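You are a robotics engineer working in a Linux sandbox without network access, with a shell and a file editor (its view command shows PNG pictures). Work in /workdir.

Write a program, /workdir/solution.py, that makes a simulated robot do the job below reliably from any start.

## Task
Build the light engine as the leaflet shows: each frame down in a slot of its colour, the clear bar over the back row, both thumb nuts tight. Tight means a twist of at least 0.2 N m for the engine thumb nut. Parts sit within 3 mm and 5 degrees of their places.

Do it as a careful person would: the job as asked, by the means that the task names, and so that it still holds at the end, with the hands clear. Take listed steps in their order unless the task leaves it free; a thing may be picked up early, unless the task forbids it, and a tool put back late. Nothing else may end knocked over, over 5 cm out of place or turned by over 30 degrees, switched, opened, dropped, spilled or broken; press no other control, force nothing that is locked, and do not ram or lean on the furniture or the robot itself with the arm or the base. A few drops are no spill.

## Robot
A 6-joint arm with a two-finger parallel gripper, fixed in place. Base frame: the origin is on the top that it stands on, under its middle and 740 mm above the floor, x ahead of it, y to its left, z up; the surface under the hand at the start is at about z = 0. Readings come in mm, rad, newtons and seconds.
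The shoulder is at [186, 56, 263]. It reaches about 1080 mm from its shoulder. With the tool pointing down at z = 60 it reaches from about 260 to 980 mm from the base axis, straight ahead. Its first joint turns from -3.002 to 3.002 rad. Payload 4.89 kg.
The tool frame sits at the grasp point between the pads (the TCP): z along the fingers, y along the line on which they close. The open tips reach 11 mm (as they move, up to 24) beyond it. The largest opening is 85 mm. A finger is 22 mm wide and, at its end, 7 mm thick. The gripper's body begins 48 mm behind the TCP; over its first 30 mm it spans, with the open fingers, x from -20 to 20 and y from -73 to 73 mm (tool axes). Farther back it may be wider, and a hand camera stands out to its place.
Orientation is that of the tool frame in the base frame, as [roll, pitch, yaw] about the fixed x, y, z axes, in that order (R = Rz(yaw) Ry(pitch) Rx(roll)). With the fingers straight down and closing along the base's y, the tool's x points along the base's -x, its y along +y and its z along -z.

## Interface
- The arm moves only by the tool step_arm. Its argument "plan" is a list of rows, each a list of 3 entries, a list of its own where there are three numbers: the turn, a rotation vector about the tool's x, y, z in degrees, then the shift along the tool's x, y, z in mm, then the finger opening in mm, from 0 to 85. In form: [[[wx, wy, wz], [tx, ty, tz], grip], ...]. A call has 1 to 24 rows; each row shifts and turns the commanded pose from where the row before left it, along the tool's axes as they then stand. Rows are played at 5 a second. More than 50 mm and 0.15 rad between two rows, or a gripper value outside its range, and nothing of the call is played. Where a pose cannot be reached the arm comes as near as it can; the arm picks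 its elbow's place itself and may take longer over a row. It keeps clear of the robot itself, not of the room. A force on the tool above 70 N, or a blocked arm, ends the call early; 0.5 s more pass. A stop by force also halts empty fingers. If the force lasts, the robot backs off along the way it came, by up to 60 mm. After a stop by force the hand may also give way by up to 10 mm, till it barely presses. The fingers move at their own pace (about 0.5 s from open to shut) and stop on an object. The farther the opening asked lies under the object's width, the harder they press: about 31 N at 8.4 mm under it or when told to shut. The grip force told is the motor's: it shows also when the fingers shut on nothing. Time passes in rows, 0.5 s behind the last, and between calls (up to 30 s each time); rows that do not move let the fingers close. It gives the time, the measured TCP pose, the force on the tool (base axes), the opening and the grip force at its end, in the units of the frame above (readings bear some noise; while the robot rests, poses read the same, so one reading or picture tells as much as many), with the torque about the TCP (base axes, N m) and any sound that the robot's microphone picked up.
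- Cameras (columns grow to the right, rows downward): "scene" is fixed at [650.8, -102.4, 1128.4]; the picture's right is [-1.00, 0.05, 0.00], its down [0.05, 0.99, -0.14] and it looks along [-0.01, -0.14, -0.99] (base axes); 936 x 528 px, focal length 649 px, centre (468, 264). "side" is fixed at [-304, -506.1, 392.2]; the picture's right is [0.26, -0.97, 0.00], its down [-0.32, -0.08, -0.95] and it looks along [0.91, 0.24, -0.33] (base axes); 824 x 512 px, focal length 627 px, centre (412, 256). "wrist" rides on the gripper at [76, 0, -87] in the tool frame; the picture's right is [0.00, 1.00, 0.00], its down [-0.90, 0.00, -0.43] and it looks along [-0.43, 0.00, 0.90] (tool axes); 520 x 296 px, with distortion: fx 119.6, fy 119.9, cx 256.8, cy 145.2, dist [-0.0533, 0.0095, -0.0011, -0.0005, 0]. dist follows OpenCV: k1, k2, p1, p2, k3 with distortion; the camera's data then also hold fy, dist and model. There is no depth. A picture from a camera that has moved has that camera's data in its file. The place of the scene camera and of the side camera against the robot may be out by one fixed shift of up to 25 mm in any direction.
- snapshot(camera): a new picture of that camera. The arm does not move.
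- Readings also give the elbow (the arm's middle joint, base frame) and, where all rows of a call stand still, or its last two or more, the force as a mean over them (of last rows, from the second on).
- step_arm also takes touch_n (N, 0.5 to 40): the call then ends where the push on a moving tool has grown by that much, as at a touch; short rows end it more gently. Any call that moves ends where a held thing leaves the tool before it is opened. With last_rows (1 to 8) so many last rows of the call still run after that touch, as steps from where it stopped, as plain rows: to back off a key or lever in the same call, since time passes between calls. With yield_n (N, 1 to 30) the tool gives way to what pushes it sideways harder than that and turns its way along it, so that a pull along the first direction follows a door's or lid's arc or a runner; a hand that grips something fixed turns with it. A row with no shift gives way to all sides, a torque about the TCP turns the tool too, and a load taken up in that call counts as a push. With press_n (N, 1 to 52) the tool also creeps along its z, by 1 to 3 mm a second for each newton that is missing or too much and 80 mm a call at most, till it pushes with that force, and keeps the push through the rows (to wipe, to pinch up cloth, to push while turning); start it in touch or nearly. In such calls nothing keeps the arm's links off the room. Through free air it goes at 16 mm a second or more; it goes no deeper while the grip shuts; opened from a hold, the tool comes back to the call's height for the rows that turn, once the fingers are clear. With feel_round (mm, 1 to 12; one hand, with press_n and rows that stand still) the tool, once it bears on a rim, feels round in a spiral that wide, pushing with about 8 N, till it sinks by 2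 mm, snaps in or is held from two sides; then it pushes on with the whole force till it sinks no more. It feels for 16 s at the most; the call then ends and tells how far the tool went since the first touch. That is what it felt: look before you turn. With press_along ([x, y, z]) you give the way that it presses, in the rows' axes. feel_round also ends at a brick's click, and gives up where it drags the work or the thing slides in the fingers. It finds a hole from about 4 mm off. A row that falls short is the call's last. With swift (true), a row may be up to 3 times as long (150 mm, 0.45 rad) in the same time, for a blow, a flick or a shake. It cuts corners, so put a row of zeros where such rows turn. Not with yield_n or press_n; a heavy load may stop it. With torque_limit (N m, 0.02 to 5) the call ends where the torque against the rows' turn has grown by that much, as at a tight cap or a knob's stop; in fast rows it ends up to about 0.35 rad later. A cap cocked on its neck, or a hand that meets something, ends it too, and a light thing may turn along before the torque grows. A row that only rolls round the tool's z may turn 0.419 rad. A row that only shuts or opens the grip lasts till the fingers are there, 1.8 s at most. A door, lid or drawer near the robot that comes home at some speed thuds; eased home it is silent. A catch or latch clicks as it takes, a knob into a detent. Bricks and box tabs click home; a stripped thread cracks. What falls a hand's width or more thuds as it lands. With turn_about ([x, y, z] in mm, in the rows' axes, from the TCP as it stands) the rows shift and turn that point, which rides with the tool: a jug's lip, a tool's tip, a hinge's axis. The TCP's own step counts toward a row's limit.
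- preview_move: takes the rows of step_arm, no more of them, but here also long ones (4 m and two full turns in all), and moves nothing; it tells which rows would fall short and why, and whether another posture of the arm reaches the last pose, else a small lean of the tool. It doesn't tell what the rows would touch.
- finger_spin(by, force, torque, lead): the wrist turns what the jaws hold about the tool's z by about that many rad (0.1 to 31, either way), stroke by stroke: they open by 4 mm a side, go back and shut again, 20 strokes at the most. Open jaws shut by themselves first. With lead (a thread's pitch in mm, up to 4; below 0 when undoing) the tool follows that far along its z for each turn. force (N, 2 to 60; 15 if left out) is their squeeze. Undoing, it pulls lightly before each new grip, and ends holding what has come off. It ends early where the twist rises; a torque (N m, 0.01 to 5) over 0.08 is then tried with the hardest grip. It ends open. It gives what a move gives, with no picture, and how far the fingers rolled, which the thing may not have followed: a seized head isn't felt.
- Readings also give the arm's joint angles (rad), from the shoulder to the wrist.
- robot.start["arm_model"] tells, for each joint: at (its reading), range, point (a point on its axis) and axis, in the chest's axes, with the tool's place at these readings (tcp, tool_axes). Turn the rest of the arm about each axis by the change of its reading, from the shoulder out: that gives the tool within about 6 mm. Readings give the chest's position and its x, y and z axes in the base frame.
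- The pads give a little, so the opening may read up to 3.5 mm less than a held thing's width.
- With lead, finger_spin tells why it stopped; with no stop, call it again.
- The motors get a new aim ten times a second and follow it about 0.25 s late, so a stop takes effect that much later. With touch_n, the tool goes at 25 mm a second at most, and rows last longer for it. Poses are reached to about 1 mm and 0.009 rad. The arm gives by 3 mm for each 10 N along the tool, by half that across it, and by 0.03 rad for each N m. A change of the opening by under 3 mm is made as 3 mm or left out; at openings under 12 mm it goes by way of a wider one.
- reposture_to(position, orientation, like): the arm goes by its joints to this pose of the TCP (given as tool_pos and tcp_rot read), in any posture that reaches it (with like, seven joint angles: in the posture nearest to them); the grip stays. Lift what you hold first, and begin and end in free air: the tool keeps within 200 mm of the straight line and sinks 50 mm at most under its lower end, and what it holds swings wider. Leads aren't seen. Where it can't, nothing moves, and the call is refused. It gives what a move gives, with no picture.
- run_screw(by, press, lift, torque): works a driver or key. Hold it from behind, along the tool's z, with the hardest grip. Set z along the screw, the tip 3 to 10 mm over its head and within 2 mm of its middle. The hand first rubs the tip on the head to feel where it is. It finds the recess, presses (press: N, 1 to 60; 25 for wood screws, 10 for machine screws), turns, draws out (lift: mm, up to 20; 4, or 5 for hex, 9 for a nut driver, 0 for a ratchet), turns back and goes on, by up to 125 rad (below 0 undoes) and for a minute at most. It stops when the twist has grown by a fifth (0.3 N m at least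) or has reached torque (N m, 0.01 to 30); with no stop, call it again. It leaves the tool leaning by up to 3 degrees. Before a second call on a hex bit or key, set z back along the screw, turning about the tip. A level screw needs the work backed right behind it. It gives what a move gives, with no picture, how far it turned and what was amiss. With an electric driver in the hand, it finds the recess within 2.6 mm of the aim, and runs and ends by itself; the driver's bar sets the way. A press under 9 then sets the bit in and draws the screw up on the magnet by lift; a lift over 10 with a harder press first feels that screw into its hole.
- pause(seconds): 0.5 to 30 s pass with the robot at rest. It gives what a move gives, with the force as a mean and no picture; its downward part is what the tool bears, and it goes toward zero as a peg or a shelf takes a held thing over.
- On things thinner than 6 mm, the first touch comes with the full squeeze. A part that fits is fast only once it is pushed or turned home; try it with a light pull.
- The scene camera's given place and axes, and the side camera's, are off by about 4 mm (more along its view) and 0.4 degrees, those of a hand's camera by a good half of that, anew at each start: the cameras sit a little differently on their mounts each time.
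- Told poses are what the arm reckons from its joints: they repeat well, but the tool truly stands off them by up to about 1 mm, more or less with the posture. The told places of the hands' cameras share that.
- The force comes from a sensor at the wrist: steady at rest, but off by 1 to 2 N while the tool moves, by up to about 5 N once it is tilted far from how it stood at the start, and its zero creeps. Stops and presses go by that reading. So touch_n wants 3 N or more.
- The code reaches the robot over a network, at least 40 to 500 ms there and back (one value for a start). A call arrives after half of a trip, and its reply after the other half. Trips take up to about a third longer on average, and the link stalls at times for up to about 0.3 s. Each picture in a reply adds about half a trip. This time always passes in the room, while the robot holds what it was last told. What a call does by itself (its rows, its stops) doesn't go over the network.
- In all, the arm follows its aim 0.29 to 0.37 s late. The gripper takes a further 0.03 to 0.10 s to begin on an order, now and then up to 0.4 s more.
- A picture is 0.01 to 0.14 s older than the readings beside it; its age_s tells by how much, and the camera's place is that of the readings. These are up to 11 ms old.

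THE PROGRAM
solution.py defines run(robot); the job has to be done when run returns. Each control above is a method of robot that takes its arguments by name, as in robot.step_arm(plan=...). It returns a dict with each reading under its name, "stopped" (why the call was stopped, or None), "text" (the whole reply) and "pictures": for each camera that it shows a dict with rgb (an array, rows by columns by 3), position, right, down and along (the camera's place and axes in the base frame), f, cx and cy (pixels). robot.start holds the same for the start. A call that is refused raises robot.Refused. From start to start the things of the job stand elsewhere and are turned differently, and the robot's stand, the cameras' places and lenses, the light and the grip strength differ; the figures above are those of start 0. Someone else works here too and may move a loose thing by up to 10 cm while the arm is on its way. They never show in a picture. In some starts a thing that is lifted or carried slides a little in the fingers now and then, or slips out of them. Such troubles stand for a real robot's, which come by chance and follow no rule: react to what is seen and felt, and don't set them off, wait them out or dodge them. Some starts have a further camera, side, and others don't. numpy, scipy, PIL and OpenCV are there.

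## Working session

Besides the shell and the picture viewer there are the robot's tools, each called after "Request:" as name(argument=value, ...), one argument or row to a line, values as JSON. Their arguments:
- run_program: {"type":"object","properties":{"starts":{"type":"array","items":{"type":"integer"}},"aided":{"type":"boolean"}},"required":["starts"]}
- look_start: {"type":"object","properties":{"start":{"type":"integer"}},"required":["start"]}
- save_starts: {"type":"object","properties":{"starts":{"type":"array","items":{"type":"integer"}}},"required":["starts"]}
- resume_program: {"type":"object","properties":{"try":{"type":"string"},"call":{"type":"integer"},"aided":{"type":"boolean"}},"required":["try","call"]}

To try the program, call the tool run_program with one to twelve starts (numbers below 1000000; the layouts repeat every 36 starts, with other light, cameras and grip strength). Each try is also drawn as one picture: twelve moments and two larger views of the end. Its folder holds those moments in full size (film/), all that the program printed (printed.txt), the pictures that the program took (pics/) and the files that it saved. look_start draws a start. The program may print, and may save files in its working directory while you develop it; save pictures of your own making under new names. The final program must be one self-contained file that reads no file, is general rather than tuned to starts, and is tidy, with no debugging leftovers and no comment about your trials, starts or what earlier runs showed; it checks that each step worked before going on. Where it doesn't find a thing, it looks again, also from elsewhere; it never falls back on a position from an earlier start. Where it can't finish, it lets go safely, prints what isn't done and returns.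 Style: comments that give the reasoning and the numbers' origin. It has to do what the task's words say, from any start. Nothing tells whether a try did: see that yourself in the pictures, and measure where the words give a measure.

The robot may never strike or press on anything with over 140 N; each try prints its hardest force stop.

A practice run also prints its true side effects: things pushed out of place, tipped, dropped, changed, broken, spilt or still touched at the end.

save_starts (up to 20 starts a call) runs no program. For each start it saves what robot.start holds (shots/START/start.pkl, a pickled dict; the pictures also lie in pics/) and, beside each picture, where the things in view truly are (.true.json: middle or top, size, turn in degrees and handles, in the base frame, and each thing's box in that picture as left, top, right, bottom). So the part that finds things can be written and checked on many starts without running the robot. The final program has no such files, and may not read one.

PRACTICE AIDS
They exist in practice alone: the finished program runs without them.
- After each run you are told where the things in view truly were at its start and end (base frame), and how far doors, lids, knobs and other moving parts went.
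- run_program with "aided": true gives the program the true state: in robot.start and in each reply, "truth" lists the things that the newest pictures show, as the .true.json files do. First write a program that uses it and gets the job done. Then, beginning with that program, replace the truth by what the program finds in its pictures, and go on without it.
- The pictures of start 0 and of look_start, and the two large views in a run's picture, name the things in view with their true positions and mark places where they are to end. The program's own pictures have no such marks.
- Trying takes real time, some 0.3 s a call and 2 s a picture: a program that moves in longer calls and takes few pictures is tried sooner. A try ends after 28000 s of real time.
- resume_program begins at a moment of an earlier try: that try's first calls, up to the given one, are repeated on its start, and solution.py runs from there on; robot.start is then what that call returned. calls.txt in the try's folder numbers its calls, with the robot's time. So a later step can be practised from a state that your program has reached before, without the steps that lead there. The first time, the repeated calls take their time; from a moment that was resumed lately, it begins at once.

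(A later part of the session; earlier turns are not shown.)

```bash
cd /workdir && cat src/arm.py src/world.py
```

```text
from vision import *


# ---------------------------------------------------------------------------------------------
# The arm.
# ---------------------------------------------------------------------------------------------

def tool_pose(reply):
    return pose(reply['tool_pos'], Rotation.from_euler('xyz', reply['tcp_rot']).as_matrix())


def hand(p, yaw, tilt=0.0):
    """Tool pose at p, fingers down, camera towards yaw; a positive tilt swings the fingers towards the camera."""
    return pose(p, rot_z(yaw) @ np.diag([1.0, -1.0, -1.0]) @ rot([0, np.radians(tilt), 0]))


class Kinematics:
    """The arm's geometry, from the robot's own model: it swings about z, three parallel joints move it
    in an upright plane, and two more lean and roll the tool."""

    def __init__(self, start):
        model = start['arm_model']
        keep = [0, 1, 3, 4, 5, 6]    # the third of the seven readings belongs to no joint
        point, axis = np.array(model['point'])[keep], np.array(model['axis'])[keep]
        self.range = np.array(model['range'])[keep]
        self.base = point[0] + np.round(start['chest position'])
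        self.upper, self.fore = (np.linalg.norm(np.cross(point[k + 1] - point[k], axis[1])) for k in (1, 2))
        self.beside = (point[4] - point[0]) @ axis[1]
        self.ahead = (point[4] - point[5]) @ axis[4]
        self.hand = (model['tcp'] - point[4]) @ axis[5]

    def to_wrist(self, T):
        """A tool pose as the swing, the wrist's place (out, up) in the arm's plane, and the tool's pitch, lean and roll."""
        x, z = T[:3, 0], T[:3, 2]
        w = T[:3, 3] - self.hand * z - self.base
        far = max(np.hypot(w[0], w[1]), self.beside + 1)
        swing = np.arctan2(w[1], w[0]) - np.arcsin(self.beside / far)
        x, z = (rot([0, 0, -swing]) @ np.c_[x, z]).T
        pitch = np.arctan2(-z[0], -z[2])
        home = np.array([-np.cos(pitch), 0, np.sin(pitch)])
        roll = np.arctan2(np.cross(home, x) @ z, home @ x)
        return np.array([swing, np.sqrt(far ** 2 - self.beside ** 2), w[2], pitch, -np.arcsin(z[1]), roll])

    def from_wrist(self, w):
        swing, out, up, pitch, lean, roll = w
        S = rot([0, 0, swing])
        R = S @ rot([0, pitch, 0]) @ rot([-lean, 0, 0]) @ np.diag([-1.0, 1.0, -1.0]) @ rot([0, 0, roll])
        return pose(self.base + S @ [out, self.beside, up] + self.hand * R[:, 2], R)

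    def joints(self, T):
        """The joint angles for a tool pose, with the elbow up."""
        swing, out, up, pitch, lean, roll = self.to_wrist(T)
        out, up = out - self.ahead * np.cos(pitch), up + self.ahead * np.sin(pitch)
        bend = np.arccos(np.clip((out ** 2 + up ** 2 - self.upper ** 2 - self.fore ** 2) / (2 * self.upper * self.fore), -1, 1))
        lift = np.arctan2(out, up) - np.arctan2(self.fore * np.sin(bend), self.upper + self.fore * np.cos(bend))
        return np.array([swing, lift, bend, lift + bend - pitch, lean + np.pi / 2, roll])

    def links(self, T):
        """The arm as rods (end, end, radius) when the tool is at T, the first three being its shoulder.
        The radii are read from pictures of it."""
        swing, lift, bend = self.joints(T)[:3]
        _, out, up = self.to_wrist(T)[:3]
        elbow = self.upper * np.array([np.sin(lift), 0, np.cos(lift)])
        wrist = elbow + self.fore * np.array([np.sin(lift + bend), 0, np.cos(lift + bend)])
        centre, y = np.array([out, self.beside, up]), np.array([0, 1.0, 0])
        knee, z = wrist + self.beside * y, rot([0, 0, -swing]) @ T[:3, 2]
        rods = [(0 * y, (0, 0, -160), 66), (0 * y, 160 * y, 64), (138 * y, 0.3 * elbow + 138 * y, 52),
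                (0.3 * elbow + 138 * y, elbow + 138 * y, 47), (elbow + 160 * y, elbow, 62), (elbow + 7 * y, wrist + 7 * y, 45),
                (wrist - 15 * y, knee, 43), (knee + 0.2 * (knee - centre), centre, 43), (centre - 20 * z, centre + 100 * z, 43)]
        turn = pose(self.base, rot([0, 0, swing]))
        return [(apply(turn, a), apply(turn, b), r) for a, b, r in rods]

    def reaches(self, T, spare=0.1):
        """The elbow is neither stretched nor folded flat, and every joint has some range to spare."""
        q = self.joints(T)
        return bool(0.25 < q[2] < 2.74 and np.all(q > self.range[:, 0] + spare) and np.all(q < self.range[:, 1] - spare))

    def way(self, A, B, step=45.0, turn=0.14):
        """Poses from A to B that lie within a row's limits (50 mm, 0.15 rad) of each other. Going evenly in the
        wrist's coordinates leads round the robot's base, and never rolls the wrist through its stop."""
        a, b = self.to_wrist(A), self.to_wrist(B)
        n = 1
        while True:
            poses = [self.from_wrist(a + (b - a) * k / n) for k in range(n + 1)]
            steps = np.array([offset(P, Q) for P, Q in zip(poses, poses[1:])]).reshape(n, 2, 3)
            need = (np.linalg.norm(steps, axis=2) / [step, turn]).max()
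            if need <= 1:
                return poses[1:]
            n = max(n + 1, int(n * need))


class Slip(Exception):
    """The part in the hand is no longer held as it was."""


class Arm:
    """Moves to poses in the base frame, and keeps watch on what the fingers hold."""

    def __init__(self, robot):
        self.robot, self.kin = robot, Kinematics(robot.start)
        self.opening = 85.0    # as ordered
        self.load = None       # the width read when a part was gripped
        self.read(robot.start)

    def read(self, reply):
        """Takes in a reply. A rigid part that stays put keeps the opening to well within 2.5 mm."""
        self.T, self.width, stopped = tool_pose(reply), reply['width'], reply.get('stopped')
        if self.load is not None and (abs(self.width - self.load) > 2.5 or 'left the tool' in (stopped or '')):
            self.load = None
            raise Slip
        return stopped

    def rows(self, poses):
        steps = [offset(A, B) for A, B in zip([self.T] + poses, poses)]
        return [[np.degrees(d[3:]).tolist(), d[:3].tolist(), float(self.opening)] for d in steps]

    def play(self, poses, **options):
        """One call through the poses. Like the moves below it gives why it was stopped, or None."""
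        return self.read(self.robot.step_arm(plan=self.rows(poses), **options))

    def go(self, goal, step=45.0, **options):
        """To a pose, in as many calls of 24 rows as it takes."""
        while True:
            poses = self.kin.way(self.T, goal, step)
            stopped = self.play(poses[:24], **options)
            if stopped or len(poses) <= 24:
                return stopped

    def shift(self, d, step=45.0, **options):
        """In a straight line, by d."""
        n = int(np.clip(np.ceil(np.linalg.norm(d) / step), 1, 24))
        return self.play([pose(np.multiply(d, k / n)) @ self.T for k in range(1, n + 1)], **options)

    def creep(self, goal, step, touch):
        """Straight on to a pose's place, until the push on the tool has grown by `touch` newtons."""
        return self.shift(goal[:3, 3] - self.T[:3, 3], step, touch_n=touch)

    def pressing(self, force):
        """The options with which a move presses straight down, however the tool leans."""
        return {'press_n': force, 'press_along': (-self.T[2, :3]).tolist()}

    def is_at(self, T, within):
        """Within so many mm, and as many hundredths of a radian."""
        d = offset(self.T, T)
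        return np.linalg.norm(d[:3]) < within and np.linalg.norm(d[3:]) < within / 100

    def allows(self, corners):
        """Whether the robot would go from here through these poses, as far as its own body and reach go."""
        ways = [self.kin.way(A, B) for A, B in zip([self.T] + corners, corners)]
        every = int(np.ceil(sum(map(len, ways)) / (24 - len(ways))))
        poses = [T for way in ways for T in way[::-every][::-1]]
        return 'would fall short' not in self.robot.preview_move(plan=self.rows(poses))

    def grip(self, opening):
        self.opening, self.load = opening, None
        self.play([self.T])
from models import *

# ---------------------------------------------------------------------------------------------
# What is known to stand where, and how near the robot comes to it.
# ---------------------------------------------------------------------------------------------

class Thing:
    def __init__(self, name, solids, T=None):
        self.name, self.solids, self.T = name, solids, T


class Part(Thing):
    """A loose part; T is None while it isn't known where it lies, and while it is in the hand."""

    def __init__(self, kind, seat):
        super().__init__(kind.name, kind.solids)
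        self.kind = kind
        self.seat = seat        # its place in the engine's frame
        self.last = None        # the point where it was lost
        self.rack = None        # the rack that it stands in
        self.tumbled = False    # it has fallen or been knocked, and may lie any way up
        self.fitted = False

    def middle(self):
        return apply(self.T, self.kind.centre)

    def lose(self, where, tumbled):
        self.T, self.last, self.rack, self.tumbled, self.fitted = None, where, None, tumbled, False


class World:
    def __init__(self):
        self.engine, self.leaflet = Thing('engine', engine_shape()), Thing('leaflet', leaflet_shape())
        self.stand = Thing('stand', stand_shape(), pose())
        self.racks = [Thing('rack', rack_shape()) for _ in range(2)]
        frames, nut = {colour: frame_kind(colour) for colour, *_ in SLOTS}, nut_kind()
        # Each kind with its seat in the engine's frame, in the leaflet's order. The lens has its
        # flange in the guides at y = -36; a nut first rests 6 turns of 1 mm above the bar.
        steps = ([(prism_kind(), flat(-52, 0, DECK))] + [(frames[c], flat(x, y, DECK, turn)) for c, x, y, turn in SLOTS]
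                 + [(fan_kind(), flat(113, 0, DECK)), (lens_kind(), flat(-52, -64, DECK)), (bar_kind(), flat(0, BACK_ROW, POST_TOP))]
                 + [(nut, flat(x, BACK_ROW, STUD_TOP - nut.entry)) for x in (-POST_X, POST_X)])
        self.parts = [Part(kind, seat) for kind, seat in steps]
        self.bench = np.zeros((0, 2), np.float32)    # outline of the table top, as far as it has been seen

    def things(self, but=()):
        return [t for t in [self.engine, self.leaflet, self.stand] + self.racks + self.parts if t.T is not None and t not in but]

    def bodies(self, but=()):
        return [(t.T, t.solids) for t in self.things(but)]

    def load_of(self, holder):
        """The parts that stand in a rack, or in the engine."""
        return [p for p in self.parts if p.rack is holder or (p.fitted and holder is self.engine)]

    def loaded(self, holder):
        """The solids of a rack or the engine together with its load, in its own frame."""
        return holder.solids + [s for p in self.load_of(holder) for s in placed(inv(holder.T) @ p.T, p.solids)]

    def move_rack(self, rack, T):
        for thing in self.load_of(rack):
            thing.T = T @ inv(rack.T) @ thing.T
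        rack.T = T

    def empty_pockets(self):
        """Each as (rack, pose)."""
        return [(rack, rack.T @ P) for rack in self.racks for P in POCKETS
                if all(np.linalg.norm(p.T[:3, 3] - (rack.T @ P)[:3, 3]) > 10 for p in self.load_of(rack))]

    def near_engine(self, X):
        """The table reaches no farther from the engine, which is bolted to it."""
        local = apply(inv(self.engine.T), X)
        return (np.abs(local[..., 0]) < 690) & (np.abs(local[..., 1] + 40) < 430)

    def out_of_play(self, point):
        """No part is carried there, and the hand can't work there: by the robot's stand, or behind the leaflet."""
        behind = self.leaflet.T is not None and np.all(np.abs(apply(inv(self.leaflet.T), point)[:2] - (0, 200)) < (230, 200))
        return behind or np.hypot(point[0], point[1]) < 250

    def widen_bench(self, X):
        self.bench = cv2.convexHull(np.r_[self.bench, X[:, :2]].astype(np.float32))[:, 0]

    def on_bench(self, X, margin=0.0):
        inside = np.ones(np.shape(X)[:-1], bool)
        corners = cv2.approxPolyDP(self.bench, 5, True)[:, 0]
        for a, (dx, dy) in zip(corners, np.roll(corners, -1, 0) - corners):
            inside &= dx * (X[..., 1] - a[1]) - dy * (X[..., 0] - a[0]) > margin * np.hypot(dx, dy)
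        return inside


def skyline(bodies, X):
    """The height of the known bodies over points (x, y) of the table."""
    top = np.zeros(X.shape[:-1], np.float32)
    above = np.concatenate([X, np.full(top.shape + (1,), 500.0)], -1)
    for M, solid in ((inv(T @ s.T), s) for T, solids in bodies for s in solids):
        near, hit, _ = cast(solid, np.moveaxis(apply(M, above), -1, 0), M[:3, :3] @ (1e-4, 2e-4, -1))
        top = np.where(hit, np.maximum(top, 500 - near), top)
    return top.astype(np.float32)


class Boxes:
    """Solids as arrays, for measuring gaps; a round one counts as the box that holds it."""

    def __init__(self, bodies):
        self.T = np.array([T @ s.T for T, solids in bodies for s in solids])
        self.half = np.array([s.half for _, solids in bodies for s in solids])

    def distances(self, points):
        """From each point to each box."""
        local = np.einsum('pnk,nkj->pnj', points[:, None] - self.T[:, :3, 3], self.T[:, :3, :3])
        return np.linalg.norm(np.maximum(np.abs(local) - self.half, 0), axis=2)

    def gaps(self, other, T, far=30.0):
        """For each of the other boxes, moved by T, the gap to the nearest of these (separating axes), `far` at most."""
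        B = T @ other.T
        j, i = np.nonzero(self.distances(B[:, :3, 3]) < np.linalg.norm(other.half, axis=1)[:, None] + far)
        gaps = np.full(len(B), float(far))
        if len(i):
            a, b = self.T[i, :3, :3].transpose(0, 2, 1), B[j, :3, :3].transpose(0, 2, 1)
            axes = np.concatenate([a, b, np.cross(a[:, :, None], b[:, None]).reshape(-1, 9, 3)], 1)
            apart = np.abs(axes @ (B[j, :3, 3] - self.T[i, :3, 3])[..., None])
            apart -= np.abs(axes @ a.transpose(0, 2, 1)) @ self.half[i, :, None]
            apart -= np.abs(axes @ b.transpose(0, 2, 1)) @ other.half[j, :, None]
            length = np.linalg.norm(axes, axis=2)
            np.minimum.at(gaps, j, np.where(length > 0.01, apart[..., 0] / np.maximum(length, 0.01), -1e3).max(1))
        return gaps

    def heights(self, T):
        """The lowest point of each box, moved by T."""
        B = T @ self.T
        return B[:, 2, 3] - (np.abs(B[:, 2, :3]) * self.half).sum(1)
```

```bash
cd /workdir && cat src/plan.py
```

```text
from world import *
from arm import *

# ---------------------------------------------------------------------------------------------
# Choosing grips and routes.
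# ---------------------------------------------------------------------------------------------

CRUISE = 60.0    # everything that moves keeps this height on its way: no loose part stands taller than 56 mm
LIFT = 45.0      # a part is drawn straight up by this much, out of any pocket and past its neighbours
ROOM = 10.0      # what the arm's links keep free round them, where they can
STEEPEST = 68.0  # degrees that the hand can lean before its wrist comes too near the table
UP = pose((0, 0, LIFT))


class Grips:
    """Every way to hold a kind of part: the tool's pose G in the part's frame, the width between the
    pads and a cost."""

    def __init__(self, kind):
        rows = []
        for pinch in kind.pinches:
            weight = apply(inv(pinch.T), kind.centre)[[0, 2]]
            for turn in np.radians(np.arange(0, 360, 7.5)):
                axes = np.array([[np.cos(turn), np.sin(turn)], [np.sin(turn), -np.cos(turn)]])
                (a, b), (a0, b0) = axes @ pinch.bear.T, axes @ weight
                sides, depths = a0 + np.arange(-24, 25, 3.0), b.min() + np.r_[3.5:7.5, 7.5:38:2]

                def under_pad(points, value=1.0):
                    a, b = axes @ points.T
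                    return ((np.abs(a - sides[:, None]) < 11) * value) @ ((b < depths[:, None]) & (b > depths[:, None] - 37.5)).T

                area = under_pad(pinch.bear)
                mid_a, mid_b = (under_pad(pinch.bear, c) / np.maximum(area, 1) for c in (a, b))
                # A good hold is large, lies in the middle of the pad and near the part's own middle.
                cost = (pinch.cost + 3 * np.maximum(1 - area / pinch.area, 0) + 0.05 * np.abs(mid_a - sides[:, None])
                        + 0.03 * np.abs(mid_a - a0) + 0.01 * np.abs(mid_b - b0))
                usable = area > np.minimum(0.3 * pinch.area, 45)
                if pinch.spare is not None:
                    usable &= under_pad(pinch.spare) == 0
                frame = pinch.T @ pose(R=rot([0, np.pi - turn, 0]))
                for i, j in zip(*np.nonzero(usable & (cost < cost.min() + 3.2))):
                    G = frame @ pose((-sides[i], 0, depths[j] - tip(pinch.width)))
                    rows += [(G @ S, pinch.width, cost[i, j]) for S in HALF_TURN]
        self.G, self.width, self.cost = (np.array(column) for column in zip(*rows))
        self.own = Boxes([(pose(), kind.solids)])
        # Grips of one width that agree to about 8 mm and 20 degrees make a family.
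        traits = np.c_[np.round(3 * self.G[:, :3, 2]), np.round(self.G[:, :3, 3] / 8), self.width].astype(int)
        self.family = np.unique(traits, axis=0, return_inverse=True)[1].ravel()

    def widest(self, g):
        """By how much the jaws can open from a grip with no other piece of the part in the hand's way; 0 if not at all."""
        def is_clear(slack):
            return self.own.gaps(hand_boxes(self.width[g] + slack, self.width[g] + 2), self.G[g], 3).min() > 0.3
        return max(itertools.takewhile(is_clear, (6, 10, 14)), default=0)


@functools.lru_cache(None)
def grips_of(kind):
    return Grips(kind)


@functools.lru_cache(None)
def hand_boxes(opening, shut=None):
    return Boxes([(pose(), hand_shape(opening, shut))])


def tilt_of(T):
    """Degrees between the fingers and straight down."""
    return np.degrees(np.arccos(np.clip(-T[..., 2, 2], -1, 1)))


def lean_cost(tilt):
    return 0.025 * tilt + 0.0004 * tilt ** 2


@functools.lru_cache(None)
def hand_points(width):
    """Points on the hand as it comes down round a part of that width, denser on the pads."""
    solids = hand_shape(width + 6, width)
    return np.concatenate([apply(s.T, (HULL if k < 2 else CORNERS) * s.half) for k, s in enumerate(solids)])


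class Stance:
    """The hand round a part: tool pose, the opening with which it comes and goes, and a cost."""

    def __init__(self, T, opening, cost):
        self.T, self.opening, self.cost = T, opening, cost
        self.clear = None    # the pose from which it comes in a straight line, and to which it goes back


class Move:
    """One transfer: the grip G and its width, where it is taken and where it is let go."""

    def __init__(self, G, width, pick, place):
        self.G, self.width, self.pick, self.place = G, width, pick, place
        self.target = place.T @ inv(G)    # the part's pose at the end
        self.above = None                 # the tool pose from which it is aimed and lowered


class Obstacles(Boxes):
    """All that stands about. The leaflet's prop can't be seen, so for the hand the room behind it counts as filled."""

    def __init__(self, bodies, leaflet):
        super().__init__(bodies + ([] if leaflet is None else [(leaflet, leaflet_shape(260))]))
        self.seen = Boxes(bodies)


class Planner:
    def __init__(self, world, kin):
        self.world, self.kin = world, kin
        self.start_afresh()

    def start_afresh(self, room=ROOM):
        self.barred = []    # tool poses that the robot has declined or where the hand met something
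        self.room = room

    def obstacles(self, but=()):
        return Obstacles(self.world.bodies(but), self.world.leaflet.T)

    def arm_is_clear(self, T, obstacles):
        """The links beyond the shoulder keep off the mast, and their room from the table and from all that stands on it."""
        a, b, radius = (np.array(column) for column in zip(*self.kin.links(T)[3:]))
        X = a + (b - a) * np.linspace(0, 1, 15)[:, None, None]
        room = np.minimum(obstacles.seen.distances(X.reshape(-1, 3)).min(1).reshape(X.shape[:2]), X[..., 2]) - self.room
        return bool(np.all(np.minimum(room, np.linalg.norm((X - MAST.T[:3, 3])[..., :2], axis=2) - MAST.half[0]) > radius))

    def is_free(self, T, body, obstacles, margin=8.0, floor=CRUISE - 4):
        return (self.kin.reaches(T) and body.heights(T).min() > floor and obstacles.gaps(body, T, margin + 1).min() > margin
                and self.arm_is_clear(T, obstacles))

    def is_open(self, T, obstacles):
        """The arm gets there and LIFT above it, and nothing within 20 mm and 10 degrees is barred."""
        return (self.kin.reaches(T) and self.kin.reaches(lifted(T, LIFT)) and self.arm_is_clear(T, obstacles) and not any(
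            np.linalg.norm(T[:3, 3] - B[:3, 3]) < 20 and np.trace(T[:3, :3].T @ B[:3, :3]) > 2.97 for B in self.barred))

    def stance(self, T, width, widest, obstacles, exits=(UP,)):
        """How the hand fits round a part with the tool at T, coming along one of the exits; None if it doesn't."""
        best = None
        for slack in range(6, widest + 1, 4):
            jaws = hand_boxes(width + slack, width)
            # The table's height is known better than the places of the things on it.
            gap = min(obstacles.gaps(jaws, T, 6).min(), 2 * jaws.heights(T).min() + 0.5)
            if gap < 1.5:
                break
            cost = 0.06 * (6 - min(gap, 6)) ** 2 + 0.01 * (14 - slack) ** 2
            if best is None or cost < best.cost:
                best = Stance(T, width + slack, cost)
        if best is None or not self.is_open(T, obstacles):
            return None
        best.cost += lean_cost(tilt_of(T))
        ways = (E for E in exits if self.kin.reaches(E @ T) and self.gap_along(E, T, hand_boxes(best.opening), obstacles) > 1.5)
        best.clear = next((E @ T for E in ways), None)
        return None if best.clear is None else best

    def gap_along(self, E, T, body, obstacles):
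        """The least gap that a body keeps as it is shifted from T by E, and then lifted on."""
        way = [pose(f * E[:3, 3]) @ T for f in (0.2, 0.45, 0.7, 1)] + [lifted(E @ T, 35)]
        return min(obstacles.gaps(body, P, 3).min() for P in way)

    def exits(self, part, obstacles):
        """The shifts by which a part is best drawn from where it lies: straight up, unless it would catch on something."""
        slants = [UP] + [pose(rot_z(yaw) @ (aside, 0, LIFT)) for aside in (20, 45) for yaw in range(0, 360, 45)]
        gaps = np.minimum([self.gap_along(E, part.T, grips_of(part.kind).own, obstacles) for E in slants], 0.6)
        return [slants[k] for k in np.argsort(-gaps, kind='stable')[:5] if gaps[k] > gaps.max() - 1]

    def stances(self, poses, now, *how):
        """Up to three stances among tool poses, tried in the order of how little the wrist has to roll."""
        roll = self.kin.to_wrist(now)[5]
        poses = sorted(poses, key=lambda T: abs(self.kin.to_wrist(T)[5] - roll) + lean_cost(tilt_of(T)))
        tries = (self.stance(T, *how) for T in poses[:16])
        return list(itertools.islice(filter(None, tries), 3))

    def sift(self, part, poses, steepest, among=True):
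        """A quick test of the grips for each pose of a part, against the heights of what stands round
        it: the cost of the hand's lean, or infinity where the hand can't come down."""
        grips, poses = grips_of(part.kind), np.array([T @ S for T in poses for S in part.kind.turns])
        poses = poses[np.unique(np.round(poses, 3) + 0.0, axis=0, return_index=True)[1]]
        lo, hi = poses[:, :2, 3].min(0) - 170, poses[:, :2, 3].max(0) + 170
        top = skyline(self.world.bodies([part]), np.dstack(np.meshgrid(*map(np.arange, lo, hi, (2, 2)), indexing='ij')))
        costs = np.full((len(poses), len(grips.G)), np.inf)
        for row, T in zip(costs, poses):
            tilts = np.degrees(np.arccos(np.clip(-grips.G[:, :3, 2] @ T[2, :3], -1, 1)))
            for width in set(grips.width):
                chosen = np.flatnonzero((tilts < steepest) & (grips.width == width) & among)
                tools = T @ grips.G[chosen]
                X = hand_points(width) @ tools[:, :3, :3].transpose(0, 2, 1) + tools[:, None, :3, 3]
                i, j = np.moveaxis(np.clip((X[..., :2] - lo) / 2 + 0.5, 0, np.array(top.shape) - 1).astype(int), -1, 0)
                chosen = chosen[np.all(X[..., 2] > top[i, j] + 0.5, axis=1)]
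                row[chosen] = lean_cost(tilts[chosen])
        return poses, costs

    def transfer(self, part, goals, now, steepest):
        """The best Move that takes a part from where it lies to one of the goal poses, where the hand
        may lean by `steepest` degrees; None if there is none."""
        grips, obstacles = grips_of(part.kind), self.obstacles([part])
        starts, ups = self.sift(part, [part.T], STEEPEST)
        ends, downs = self.sift(part, goals, steepest, np.isfinite(ups).any(0))
        bound = grips.cost + ups.min(0) + downs.min(0)
        best, least, budget, known, exits = None, np.inf, 800, {}, self.exits(part, obstacles)
        misses = np.zeros(grips.family.max() + 1)

        def is_open(T):
            """Remembered for like poses, since many grips differ by a few mm only."""
            key = np.round(T[:3] * (20, 20, 20, 1 / 15)).astype(int).tobytes()
            if key not in known:
                known[key] = self.is_open(T, obstacles)
            return known[key]

        for g in np.argsort(bound):
            if bound[g] >= least - 0.02 or budget <= 0:
                break
            # Where the hand has no room for a few of a family, the time is better spent on other families.
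            if misses[grips.family[g]] >= 6:
                continue
            G, width = grips.G[g], grips.width[g]
            picks = list(filter(is_open, starts[np.isfinite(ups[:, g])] @ G))
            places = picks and list(filter(is_open, ends[np.isfinite(downs[:, g])] @ G))
            if places:
                budget -= 1 if best is None else 6
                widest = grips.widest(g)
                picks = self.stances(picks, now, width, widest, obstacles, exits)
                places = picks and self.stances(places, picks[0].T, width, widest, obstacles)
            misses[grips.family[g]] += not places
            for pick, place in itertools.product(picks, places):
                rolls = [self.kin.to_wrist(T)[5] for T in (now, pick.T, place.T)]
                cost = grips.cost[g] + pick.cost + place.cost + 0.02 * np.abs(np.diff(rolls)).sum()
                if cost < least:
                    best, least = Move(inv(part.T) @ pick.T, width, pick, place), cost
        return best

    def drag(self, part):
        """How the shut fingers can press on a part and draw it, by 40 mm at most, to where most grips
        have room: the tool's pose on it and the shift. None if there is no way."""
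        obstacles, own, middle = self.obstacles([part]), grips_of(part.kind).own, part.middle()[:2]

        def gap(shift):
            return obstacles.gaps(own, pose(shift) @ lifted(part.T, 2), 1).min()

        def grips_with_room(shift):
            return np.isfinite(self.sift(part, [pose(shift) @ part.T], STEEPEST)[1]).sum()

        rays = ([rot_z(yaw) @ (d, 0, 0) for d in range(4, 41, 4)] for yaw in range(0, 360, 20))
        least = gap((0, 0, 0)) - 1
        shifts = [shift for ray in rays for shift in list(itertools.takewhile(lambda s: gap(s) > least, ray))[1::4]]
        top = skyline([(part.T, part.solids)], middle[None])[0]
        tools = [hand((*middle, top + tip(0)), yaw) for yaw in range(0, 360, 30)]
        for shift, T in itertools.product(sorted(shifts, key=grips_with_room, reverse=True), tools):
            if all(self.stance(pose(f * shift) @ T, 0, 6, obstacles) for f in (0, 0.5, 1)):
                return T, shift
        return None

    def lies_free(self, part):
        """A part rests on the table alone: flat on a face, or in any way with nothing near it to lean on."""
        room = self.obstacles([part]).gaps(grips_of(part.kind).own, part.T).min()
        return apply(part.T, part.kind.hull)[:, 2].min() < 2 and (np.abs(part.T[2, :3]).max() > 0.97 or room > 5)

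    def free_spots(self, part, near):
        """Places (x, y) on the bare table, well within reach, with most room round them and not far to go."""
        world = self.world
        X = np.dstack(np.meshgrid(*map(np.arange, world.bench.min(0), world.bench.max(0), (30, 30)), [0.0])).reshape(-1, 3)
        out = np.linalg.norm((X - self.kin.base)[:, :2], axis=1)
        X = X[world.on_bench(X, 60) & (out > 400) & (out < 740)]
        room = self.obstacles([part]).distances(X + (0, 0, 15)).min(1)
        cost = (np.linalg.norm(X - near, axis=1) + np.linalg.norm(X - world.engine.T[:3, 3], axis=1)
                - 15 * np.minimum(room, part.kind.radius + 80))
        spots = []
        for p in X[np.argsort(cost), :2]:
            if len(spots) < 3 and all(np.linalg.norm(p - q) > 120 for q in spots):
                spots.append(p)
        return spots

    def table_poses(self, part, rests):
        """Poses in which a part lies on one of the rests at a free spot, 25 mm or more from all else."""
        obstacles, own, spots = self.obstacles([part]), grips_of(part.kind).own, self.free_spots(part, part.middle())
        poses = [part.kind.lying(rot_z(yaw) @ R, *p) for p in spots for R in rests for yaw in range(0, 360, 45)]
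        return [T for T in poses if obstacles.gaps(own, T, 26).min() > 25]

    def half_way(self, part):
        """The poses on a part's other steady faces from which the arm can set it upright in one move."""
        grips, obstacles, found = grips_of(part.kind), self.obstacles([part]), []
        poses, uprights = self.table_poses(part, [R for R in RESTS[1:] if part.kind.is_steady(R)]), self.table_poses(part, RESTS[:1])
        if poses and uprights:
            down = self.sift(part, uprights[:1], STEEPEST)[1].min(0)
            for T, up in zip(*self.sift(part, poses, STEEPEST, np.isfinite(down))):
                cost = grips.cost + up + down
                if any(np.isfinite(cost[g]) and self.is_open(T @ grips.G[g], obstacles) for g in np.argsort(cost)[:6]):
                    found.append(T)
        return found

    def raised(self, T, body, height, pull=0):
        """T lifted until the body's lowest point has that height, and drawn towards the middle of the
        arm's range (560 mm out) by `pull`, or by as much more as brings it within reach."""
        T = lifted(T, max(0.0, height - body.heights(T).min()))
        out = np.r_[(T[:3, 3] - self.kin.base)[:2], 0]
        far = np.linalg.norm(out)
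        tries = (pose(out / far * np.clip(560 - far, -d, d)) @ T for d in range(pull, 260, 10))
        return next((P for P in tries if self.kin.reaches(P)), T)

    def route(self, A, B, body, obstacles):
        """The corners of the lowest clear way from A to B: up, across and down. None if there is none."""
        def is_clear(P, Q, *limits):
            return all(self.is_free(T, body, obstacles, *limits) for T in self.kin.way(P, Q, 12, 0.08))

        if is_clear(A, B):
            return [B]
        for height, pull in sorted(itertools.product(CRUISE + np.arange(0, 330, 15), (0, 50, 100)), key=lambda t: t[0] + 1.4 * t[1]):
            a, b = self.raised(A, body, height, pull), self.raised(B, body, height, pull)
            if self.is_free(a, body, obstacles) and is_clear(a, b) and is_clear(A, a, 0.5, 0) and is_clear(b, B, 0.5, 0):
                return [a, b, B]
        return None
```

```bash
cd /workdir && cat src/models.py src/fallen.py
```

```text
from vision import *

# ---------------------------------------------------------------------------------------------
# Shapes. Sizes are in mm, measured in the hand camera's pictures, by touch and by the jaws.
# A paint that ends in "." looks alike from all sides.
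# ---------------------------------------------------------------------------------------------

DECK, GUIDE_TOP, POST_TOP, STUD_TOP, POST_X, BACK_ROW = 12.0, 33.0, 52.5, 71.0, 164.0, 76.0

# The slots in the leaflet's order: colour, x, y, and the turn of the frame's width. The engine's
# x points to the right and its y to the back, as seen from the side of its name plate.
SLOTS = [('red', -86, 0, 90), ('green', -52, 34, 0), ('blue', -18, 0, 90),
         ('brown', -128, 76, 45), ('brown', -128, 0, -45), ('brown', 24, 0, 45),
         ('yellow', 24, 76, 45), ('purple', -52, 76, 45),
         ('orange', -128, 38, 0), ('orange', -90, 76, 90),
         ('teal', 60, 76, 90), ('pink', 86, 76, 90), ('white', 112, 76, 90), ('white', 138, 76, 90)]
PANELS = ('red', 'green', 'blue')    # these frames carry a ribbon on top
POCKETS = [flat(0, y, 6) for y in range(-108, 109, 36)]
ALONG_Y = rot([-np.pi / 2, 0, 0])


def channels(inner, outer, lip, gap, wall, top):
    """Two upright U-shaped guides that face each other along x."""
    z, solids = (DECK, top), []
    for s in (-1, 1):
        solids.append(box('guide.', (s * inner, s * outer), (-wall, wall), z))
        solids += [box('guide.', (s * lip, s * inner), (t * gap, t * wall), z) for t in (-1, 1)]
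    return solids


def engine_shape():
    solids = [box('plate', (-178, 178), (-100, 102), (0, 4)), box('deck', (-174, 174), (-30, 100), (4, DECK)),
              box('deck', (-88, -16), (-96, -30), (4, DECK)), box('label.', (28, 138), (-77.5, -47), (0, 4.2))]
    for colour, x, y, turn in SLOTS:
        mark = [box(colour + '.', (-13.8, 13.8), (-6.1, 6.1), (7, DECK + 0.1))]
        solids += placed(flat(x, y, 0, turn), channels(19, 21.3, 14.6, 3.7, 6.1, GUIDE_TOP) + mark)
    solids += placed(flat(113, 0), channels(21, 23.3, 16.7, 6.7, 9, 30))
    solids += placed(flat(-52, 0), channels(15.8, 18.4, 7.7, 15.8, 18.4, 20))
    solids += placed(flat(-52, -36), channels(27, 29.6, 23.3, 3.5, 6.2, GUIDE_TOP))
    for x in (-POST_X, POST_X):
        solids += [disc('guide.', x, BACK_ROW, (DECK, POST_TOP), 15), disc('stud', x, BACK_ROW, (POST_TOP, STUD_TOP), 5)]
    return solids


def rack_shape():
    solids = [box('rack', (-26, 26), (-126.5, 126.5), (0, 6))]
    solids += [box('wall', (s * 19.7, s * 22.2), (-126.5, 126.5), (6, 19)) for s in (-1, 1)]
    ends = [-126.5] + [P[1, 3] + s * 4.2 for P in POCKETS for s in (-1, 1)] + [126.5]
    return solids + [box('block', (-19.7, 19.7), ends[k:k + 2], (6, 18)) for k in range(0, 16, 2)]


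def frame_shape(colour):
    solids = [box(colour, (-18, 18), (-3, 3), z) for z in ((1.3, 4.2), (30.3, 40))] + [box(colour, (-17, 17), (-2, 2), (0, 1.3))]
    solids += [box(colour, (s * 14, s * 18), (-3, 3), (4.2, 30.3)) for s in (-1, 1)]
    solids.append(box('pane.', (-14, 14), (-1, 1), (4.2, 30.3)))
    if colour in PANELS:
        solids.append(box('ribbon', (-9.5, 9.5), (-1, 1), (40, 50)))
    return solids


def lens_shape():
    rings = [((7.4, 25), 31.7), ((-7, 7.4), 36.5), ((-20, -7), 40.9), ((-31, -20), 39)]
    barrel = [disc('black.', 0, 0, y, diameter) for y, diameter in rings]
    foot = box('black.', (-5, 5), (-26, -13), (0, 6))
    return [box('flange', (-26, 26), (25, 31), (0, 48)), foot] + placed(pose((0, 0, 24), ALONG_Y), barrel)


def fan_shape():
    label = placed(pose((0, 0, 20), ALONG_Y), [disc('label.', 0, 0, (-6.1, 0), 14)])
    return [box('black', (-20, 20), (-6, 6), (0, 40))] + label


def prism_shape():
    return [box('base', (-15, 15), (-15, 15), (1.5, 6)), box('base', (-14, 14), (-14, 14), (0, 1.5)),
            box('glass', (-14.3, 14.3), (-14.3, 14.3), (6, 33)), box('cap', (-14.6, 14.6), (-14.6, 14.6), (33, 34.4))]


def bar_shape():
    holes = [disc('hole.', x, 0, (0, 3.1), 6) for x in (-POST_X, POST_X)]
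    return [box('clear', (-178, 178), (-19.4, 19.4), (0, 3)), box('handle', (-34.5, 34.5), (-7.5, 7.5), (3, 21))] + holes


def nut_shape():
    return [disc('brass', 0, 0, (9.5, 20), 25.6), disc('brass', 0, 0, (0, 9.5), 13), disc('hole.', 0, 0, (-0.1, 20.1), 5.4)]


def leaflet_shape(thick=4.0):
    """A board 306 mm high that leans back at 60 degrees from its foot, which runs along x."""
    return placed(pose(R=rot([np.radians(60), 0, 0])), [box('paper', (-212.5, 212.5), (0, 306), (-thick, 0))])


def stand_shape():
    """The robot's plate with the drum under it, in the base frame."""
    return [box('stand', (-118, 158), (-215, 125), (60, 102)), disc('stand', 10, 0, (0, 60), 280)]


MAST = disc('stand', -82, -173, (100, 1300), 60)    # rises from the plate


def tip(opening):
    """How far the finger tips reach beyond the TCP: they swing on links 57 mm long."""
    return -32.7 + np.sqrt(57 ** 2 - (opening / 2 - 6) ** 2)


def strut(a, b, thick, wide):
    """A link of the gripper between two points (y, z) of the tool frame."""
    (y, z), (dy, dz) = np.add(a, b) / 2, np.subtract(b, a)
    return Solid('hand', pose((0, y, z), rot([np.arctan2(dz, dy), 0, 0])), (wide, np.hypot(dy, dz) + thick, thick))


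def hand_shape(opening, shut=None):
    """The hand in the tool frame, the two pads first; with shut, the pads fill their way to that opening."""
    shut = opening if shut is None else shut
    y, z = opening / 2, tip(opening)
    solids = [box('hand', (-11, 11), (s * shut / 2, s * (y + 7.5)), (z - 38, tip(shut))) for s in (-1, 1)]
    for s in (-1, 1):
        knuckle, heel = (s * (y + 6.7), z - 44.3), (s * (y + 24.6), z - 50.8)
        solids += [strut((s * (y + 6), z - 19), (s * (y + 14), z - 42), 10, 15), strut(knuckle, heel, 12, 27),
                   strut((s * 12.7, -77), knuckle, 12, 39), strut((s * (58 + y / 7), -62 - y * 0.55), heel, 15, 27)]
    return solids + [box('hand', (-31, 31), (-42, 42), (-145, -63)), box('hand', (30, 97), (-18, 18), (-120, -83)),
                     box('hand', (-64, -30), (-25, 25), (-125, -82))]


# ---------------------------------------------------------------------------------------------
# Kinds of part, and the ways in which the jaws can hold them.
# ---------------------------------------------------------------------------------------------

def turned(axis, count, about=(0, 0, 0)):
    return [pose(about, rot(np.multiply(axis, 2 * np.pi * k / count))) @ inv(pose(about)) for k in range(count)]


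def rectangle(x, z):
    """Points 1 mm apart, so that their count is an area."""
    return np.array([(a, b) for a in np.arange(x[0] + 0.5, x[1]) for b in np.arange(z[0] + 0.5, z[1])])


class Pinch:
    """Two parallel faces of a part. T puts its y along the closing line, midway between them; the pads
    may bear on the points `bear` (x, z) and stay off `spare`. `area` (mm2) makes a sure hold, and
    `cost` ranks the pinches of one part."""

    def __init__(self, T, width, bear, area, cost=0.0, spare=None):
        self.T, self.width, self.bear, self.area, self.cost, self.spare = T, width, bear, area, cost, spare


class Kind:
    """`turns` leave the part looking the same; `entry` is how deep it goes into its seat."""

    def __init__(self, name, solids, turns, entry, pinches):
        self.name, self.solids, self.turns, self.entry, self.pinches = name, solids, turns, entry, pinches
        self.hull = np.concatenate([outline(s) for s in solids])
        self.centre, self.size = (self.hull.min(0) + self.hull.max(0)) / 2, np.ptp(self.hull, axis=0)
        self.radius = np.linalg.norm(self.hull - self.centre, axis=1).max()
        self.facets = ConvexHull(self.hull).equations

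    def lying(self, R, x, y):
        """The pose in which the part, turned by R, rests on the table with its middle over (x, y)."""
        middle = R @ self.centre
        return pose((x - middle[0], y - middle[1], -(self.hull @ R[2]).min()), R)

    def tipped(self, T):
        """T turned about the part's middle until that facet of its hull is level which lies under the middle."""
        normals, heights = self.facets[:, :3], -self.facets @ np.r_[self.centre, 1]
        down = normals[np.argmax(normals @ -T[2, :3] / heights)]
        return self.turned_up(T, -down)

    def turned_up(self, T, axis):
        """T turned about the part's middle, by as little as it takes to make one of its directions point up."""
        return T @ pose(self.centre, Rotation.align_vectors(T[2, :3], axis)[0].as_matrix()) @ pose(-self.centre)

    def is_steady(self, R):
        """Turned by R, it takes a lean of 15 degrees or more to tip it over."""
        x, y, z = np.abs(R) @ self.size
        return min(x, y) > 0.27 * z

    def apart(self, A, B):
        """How far its points lie from each other in two poses (mm), turns that don't show aside."""
        return min(np.linalg.norm(apply(A @ S, self.hull) - apply(B, self.hull), axis=1).max() for S in self.turns)


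ACROSS, UPRIGHT = rot_z(90), rot([np.pi / 2, 0, 0])
HALF_TURN = turned((0, 0, 1), 2)
# The six faces that a part can lie on, upright first and upside down last.
RESTS = [np.eye(3)] + [rot(np.multiply(axis, np.pi / 2)) for axis in ((1, 0, 0), (-1, 0, 0), (0, 1, 0), (0, -1, 0), (2, 0, 0))]


def frame_kind(colour):
    # Held by its edges, a frame shows its face to the hand camera. Held by its faces, the pads bear
    # on the rails, behind which the pane lies 2 mm deep.
    face = rectangle((-18, 18), (0, 40))
    rails = face[(np.abs(face[:, 0]) > 14) | (np.abs(face[:, 1] - 17) > 13)]
    ribbon = rectangle((-11, 11), (-1, 1)) if colour in PANELS else None
    return Kind(colour, frame_shape(colour), HALF_TURN, GUIDE_TOP - DECK,
                [Pinch(pose(R=ACROSS), 36, rectangle((-3, 3), (0, 40)), 72), Pinch(pose(), 6, rails, 190, 0.5),
                 Pinch(pose((0, 0, 20), UPRIGHT), 40, rectangle((-18, 18), (-3, 3)), 72, 0.6, ribbon)])


def lens_kind():
    flange = rectangle((-26, 26), (0, 48))
    barrel = np.hypot(flange[:, 0], flange[:, 1] - 24) < 22
    rim = rectangle((-3, 3), (-24, 24))
    return Kind('lens', lens_shape(), [pose()], GUIDE_TOP - DECK,
                [Pinch(pose((0, 0, 24), ACROSS), 40, rectangle((-20, 7), (-7, 3)), 220),
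                 Pinch(pose((0, 28, 0)), 6, flange[~barrel], 140, 1.0, flange[barrel]),
                 Pinch(pose((0, 28, 24), ACROSS), 52, rim, 90, 1.5),
                 Pinch(pose((0, 0, 22), rot([0, np.pi / 2, 0]) @ ACROSS), 44, rectangle((-22, -10), (-5, 5)), 120, 0.5)])


def fan_kind():
    return Kind('fan', fan_shape(), turned((0, 1, 0), 4, (0, 0, 20)), 30 - DECK,
                [Pinch(pose(R=ACROSS), 40, rectangle((-6, 6), (0, 40)), 140),
                 Pinch(pose(), 12, rectangle((-20, 20), (0, 40)), 250, 0.3),
                 Pinch(pose((0, 0, 20), UPRIGHT), 40, rectangle((-20, 20), (-6, 6)), 140, 0.3)])


def prism_kind():
    return Kind('prism', prism_shape(), turned((0, 0, 1), 4), 20 - DECK,
                [Pinch(pose(), 30, rectangle((-15, 15), (0, 34)), 260),
                 Pinch(pose((0, 0, 17), UPRIGHT), 34, rectangle((-15, 15), (-15, 15)), 260, 0.5)])


def bar_kind():
    # It is carried by its handle; by the faces of its plate only when it has fallen onto its edge.
    return Kind('bar', bar_shape(), HALF_TURN, STUD_TOP - POST_TOP,
                [Pinch(pose(), 14, rectangle((-35, 35), (5, 22)), 330),
                 Pinch(pose((0, 0, 1.5), UPRIGHT), 3, rectangle((-178, 178), (-19, 19)), 170, 1.0, rectangle((-36, 36), (-9, 9)))])


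def nut_kind():
    # It slips 8 mm over the stud's plain end before the thread takes it.
    return Kind('nut', nut_shape(), turned((0, 0, 1), 24), 8.0, [Pinch(pose(), 25, rectangle((-4, 4), (8, 20)), 85)])
from sight import *

# ---------------------------------------------------------------------------------------------
# Finding a part that has fallen: it may lie any way up, and on or against anything.
# ---------------------------------------------------------------------------------------------

@functools.lru_cache(None)
def points_of(kind):
    """A few hundred points that fill a part evenly, from its middle."""
    points, gap = [], min(kind.radius / 4, 14)
    for s, _ in telling(kind.solids):
        axes = [np.linspace(-1, 1, int(2 * h / gap + 1.5) + 1) for h in s.half]
        X = np.stack(np.meshgrid(*axes), -1).reshape(-1, 3)
        if s.round:
            X[:, :2] /= np.maximum(np.hypot(X[:, 0], X[:, 1]), 1)[:, None]
        points.append(apply(s.T, X * s.half))
    return np.concatenate(points) - kind.centre


class Volume:
    """The marks that several views give for a kind of part, summed at a grid of points over the table."""

    def __init__(self, kind, views, bodies, lo, hi, step):
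        self.kind, self.step = kind, step
        axes = [np.arange(a, b, step) for a, b in zip((*lo, step / 2), (*hi, 100))]
        self.X = np.stack(np.meshgrid(*axes, indexing='ij'), -1)
        self.top = skyline(bodies, self.X[:, :, 0, :2])
        rows = self.X.reshape(len(self.X), -1, 3)
        self.marks, self.seen = np.zeros((2,) + self.X.shape[:3], np.float32)
        for view in views:
            evidence = Evidence(view, bodies, anywhere=True)
            marks = np.max([evidence.marks(paint) for paint in {name for _, name in telling(kind.solids)}], 0)
            if step > 4:
                marks = cv2.dilate(marks, np.ones((3, 3), np.uint8))    # a thin part mustn't slip through a coarse grid
            clear = apply(inv(view.T), rows)[..., 2] < sample(view, rows, evidence.depth) + step
            self.marks += (clear * sample(view, rows, marks)).reshape(self.marks.shape)
            self.seen += (clear * sample(view, rows, evidence.counts)).reshape(self.marks.shape)

    def peaks(self, near):
        """The points round which the views agree best that there is such a part, best first."""
        height = self.X[..., 2] - cv2.dilate(self.top, np.ones((3, 3), np.uint8))[..., None]
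        agreed = np.maximum(self.marks / (self.seen + 0.5) - 0.35, 0) * (height < 45)
        size = min(self.kind.radius, 40) / 2 / self.step
        score = blur(agreed.sum(2).astype(np.float32), size)
        score /= 1 + (np.linalg.norm(self.X[:, :, 0, :2] - near[:2], axis=2) / 200) ** 2
        tops = np.argwhere((score == cv2.dilate(score, np.ones((9, 9), np.uint8))) & (score > 0.01))
        return [np.r_[self.X[i, j, 0, :2], min(self.top[i, j], 30) + 10] for i, j in sorted(tops, key=lambda t: -score[tuple(t)])]

    def landings(self, turns, count):
        """Lets the part down at every place of the grid, in each of the turns; gives the poses that
        cover most marks, no two alike."""
        points, (nx, ny, nz) = points_of(self.kind), self.marks.shape
        rim = int(self.kind.radius / self.step) + 2
        places = (np.arange(rim, nx - rim)[:, None] * ny + np.arange(rim, ny - rim)).ravel()
        # The grid is coarse, so a wall counts only from one step in.
        top, marks = cv2.erode(self.top, np.ones((3, 3), np.uint8)).ravel(), self.marks.reshape(-1, nz)
        found, poses = [], []
        for R in turns:
            d = points @ R.T
            cells = places[:, None] + np.round(d[:, :2] / self.step).astype(int) @ (ny, 1)
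            z = (top[cells] - d[:, 2]).max(1)
            score = marks[cells, np.clip((z[:, None] + d[:, 2]) / self.step, 0, nz - 1).astype(int)].mean(1)
            k = np.argmax(score)
            found.append((score[k], pose((*self.X[:, :, 0].reshape(-1, 3)[places[k], :2], z[k]), R) @ pose(-self.kind.centre)))
        for _, T in sorted(found, key=lambda f: -f[0]):
            if len(poses) < count and all(self.kind.apart(T, P) > self.kind.radius / 3 for P in poses):
                poses.append(T)
        return poses


def twins(kind, T):
    """The poses in which a part fills nearly the same room as at T, but lies another way round."""
    hull = points_of(kind) + kind.centre
    middle, size = (hull.min(0) + hull.max(0)) / 2, np.ptp(hull, axis=0)
    found = [T]
    for R in Rotation.create_group('O').as_matrix():
        P = T @ pose(middle, R) @ pose(-middle)
        if np.abs(np.abs(R) @ size - size).max() < 6.5 and all(kind.apart(P, Q) > 3 for Q in found):
            found.append(P)
    return found[1:]


def rested(kind, T, others):
    """T moved up or down to rest on what lies under it. What rises over a point by more than 4 mm stands beside it."""
    X = apply(T, points_of(kind) + kind.centre)
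    sunk = skyline(others, X[:, :2]) - X[:, 2]
    lowest = X[:, 2] < X[:, 2].min() + 2
    return lifted(T, sunk[(sunk < 0) | (lowest & (sunk < 4))].max(initial=-X[:, 2].min()))


def locate(kind, views, others, point, places):
    """The pose of a fallen part near a point, from close views. `places` are poses that it may have
    dropped into, such as pockets."""
    reach, step = 1.7 * kind.radius + 8, max(2.0, kind.radius / 30)
    volume = Volume(kind, views, others, point[:2] - reach, point[:2] + reach, step)
    level, free, guided = (6, 6, 0, 0, 0, 12), (6, 6, 3, 12, 12, 12), (1, 1, 1, 0, 0, 1)

    def settled(T, spread, softs):
        if spread is not guided:
            T = rested(kind, kind.tipped(T) if spread is level else T, others)
        return fit(views, others, kind.solids, T, spread, pose(apply(T, kind.centre)), softs)[0], spread

    def ranked(tries):
        # Leaning has three more ways to suit the pictures than lying level, so it has to suit them clearly better.
        # So has a frame on its head, which is rare and from above looks much like an upright one.
        loss = misfit(views, others, kind.solids, [T for T, _ in tries] + [None])[:, 0]
        odds = [(0.88 if spread is free else 1) * (0.91 if kind.name in FRAME_COLOURS and T[2, 2] < -0.97 else 1)
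                for T, spread in tries]
        return [tries[k] for k in np.argsort((loss[:-1] - loss[-1]) * odds)]

    # The bar is too long to tumble in a fall: it stays about level, but may roll onto its edge.
    tumbles, yaws, dice = kind.name != 'bar', np.arange(0, 360, min(10, 250 / kind.radius)), np.random.default_rng(0)
    flats = (volume.landings([rot_z(yaw) @ R for R in RESTS for yaw in yaws], 5) if tumbles else
             [T for R in RESTS[:2] for T in volume.landings([rot_z(yaw) @ R for yaw in yaws], 2)])
    turns = (Rotation.random(2500, dice).as_matrix() if tumbles else
             [T[:3, :3] @ rot(lean) for T in flats for lean in dice.normal(0, (0.4, 0.15, 0.1), (500, 3))])
    tries = [(T, level) for T in flats] + [(T, free) for T in flats[:2] + volume.landings(turns, 7 if tumbles else 4)]
    tries += [(T, guided) for T in places if np.linalg.norm((apply(T, kind.centre) - point)[:2]) < 45]
    tries = ranked([settled(T, spread, (3, 2, 2, 1)) for T, spread in tries])[:3]
    tries += [(P, spread) for T, spread in tries[:2] if tumbles for P in twins(kind, T)]
    tries = ranked([settled(T, spread, (2, 1, 0.5, 0)) for T, spread in tries])
    T, spread = tries[0]
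    if spread is free:
        # A lean of a few degrees may be none at all.
        square = kind.turned_up(T, max((R[2] for R in RESTS), key=lambda axis: axis @ T[2, :3]))
        T, spread = ranked([settled(T, free, (0.5, 0, 0)), settled(square, level, (1, 0.5, 0))])[0]
    return max((T @ S for S in kind.turns), key=lambda P: round(P[2, 2], 2))
```

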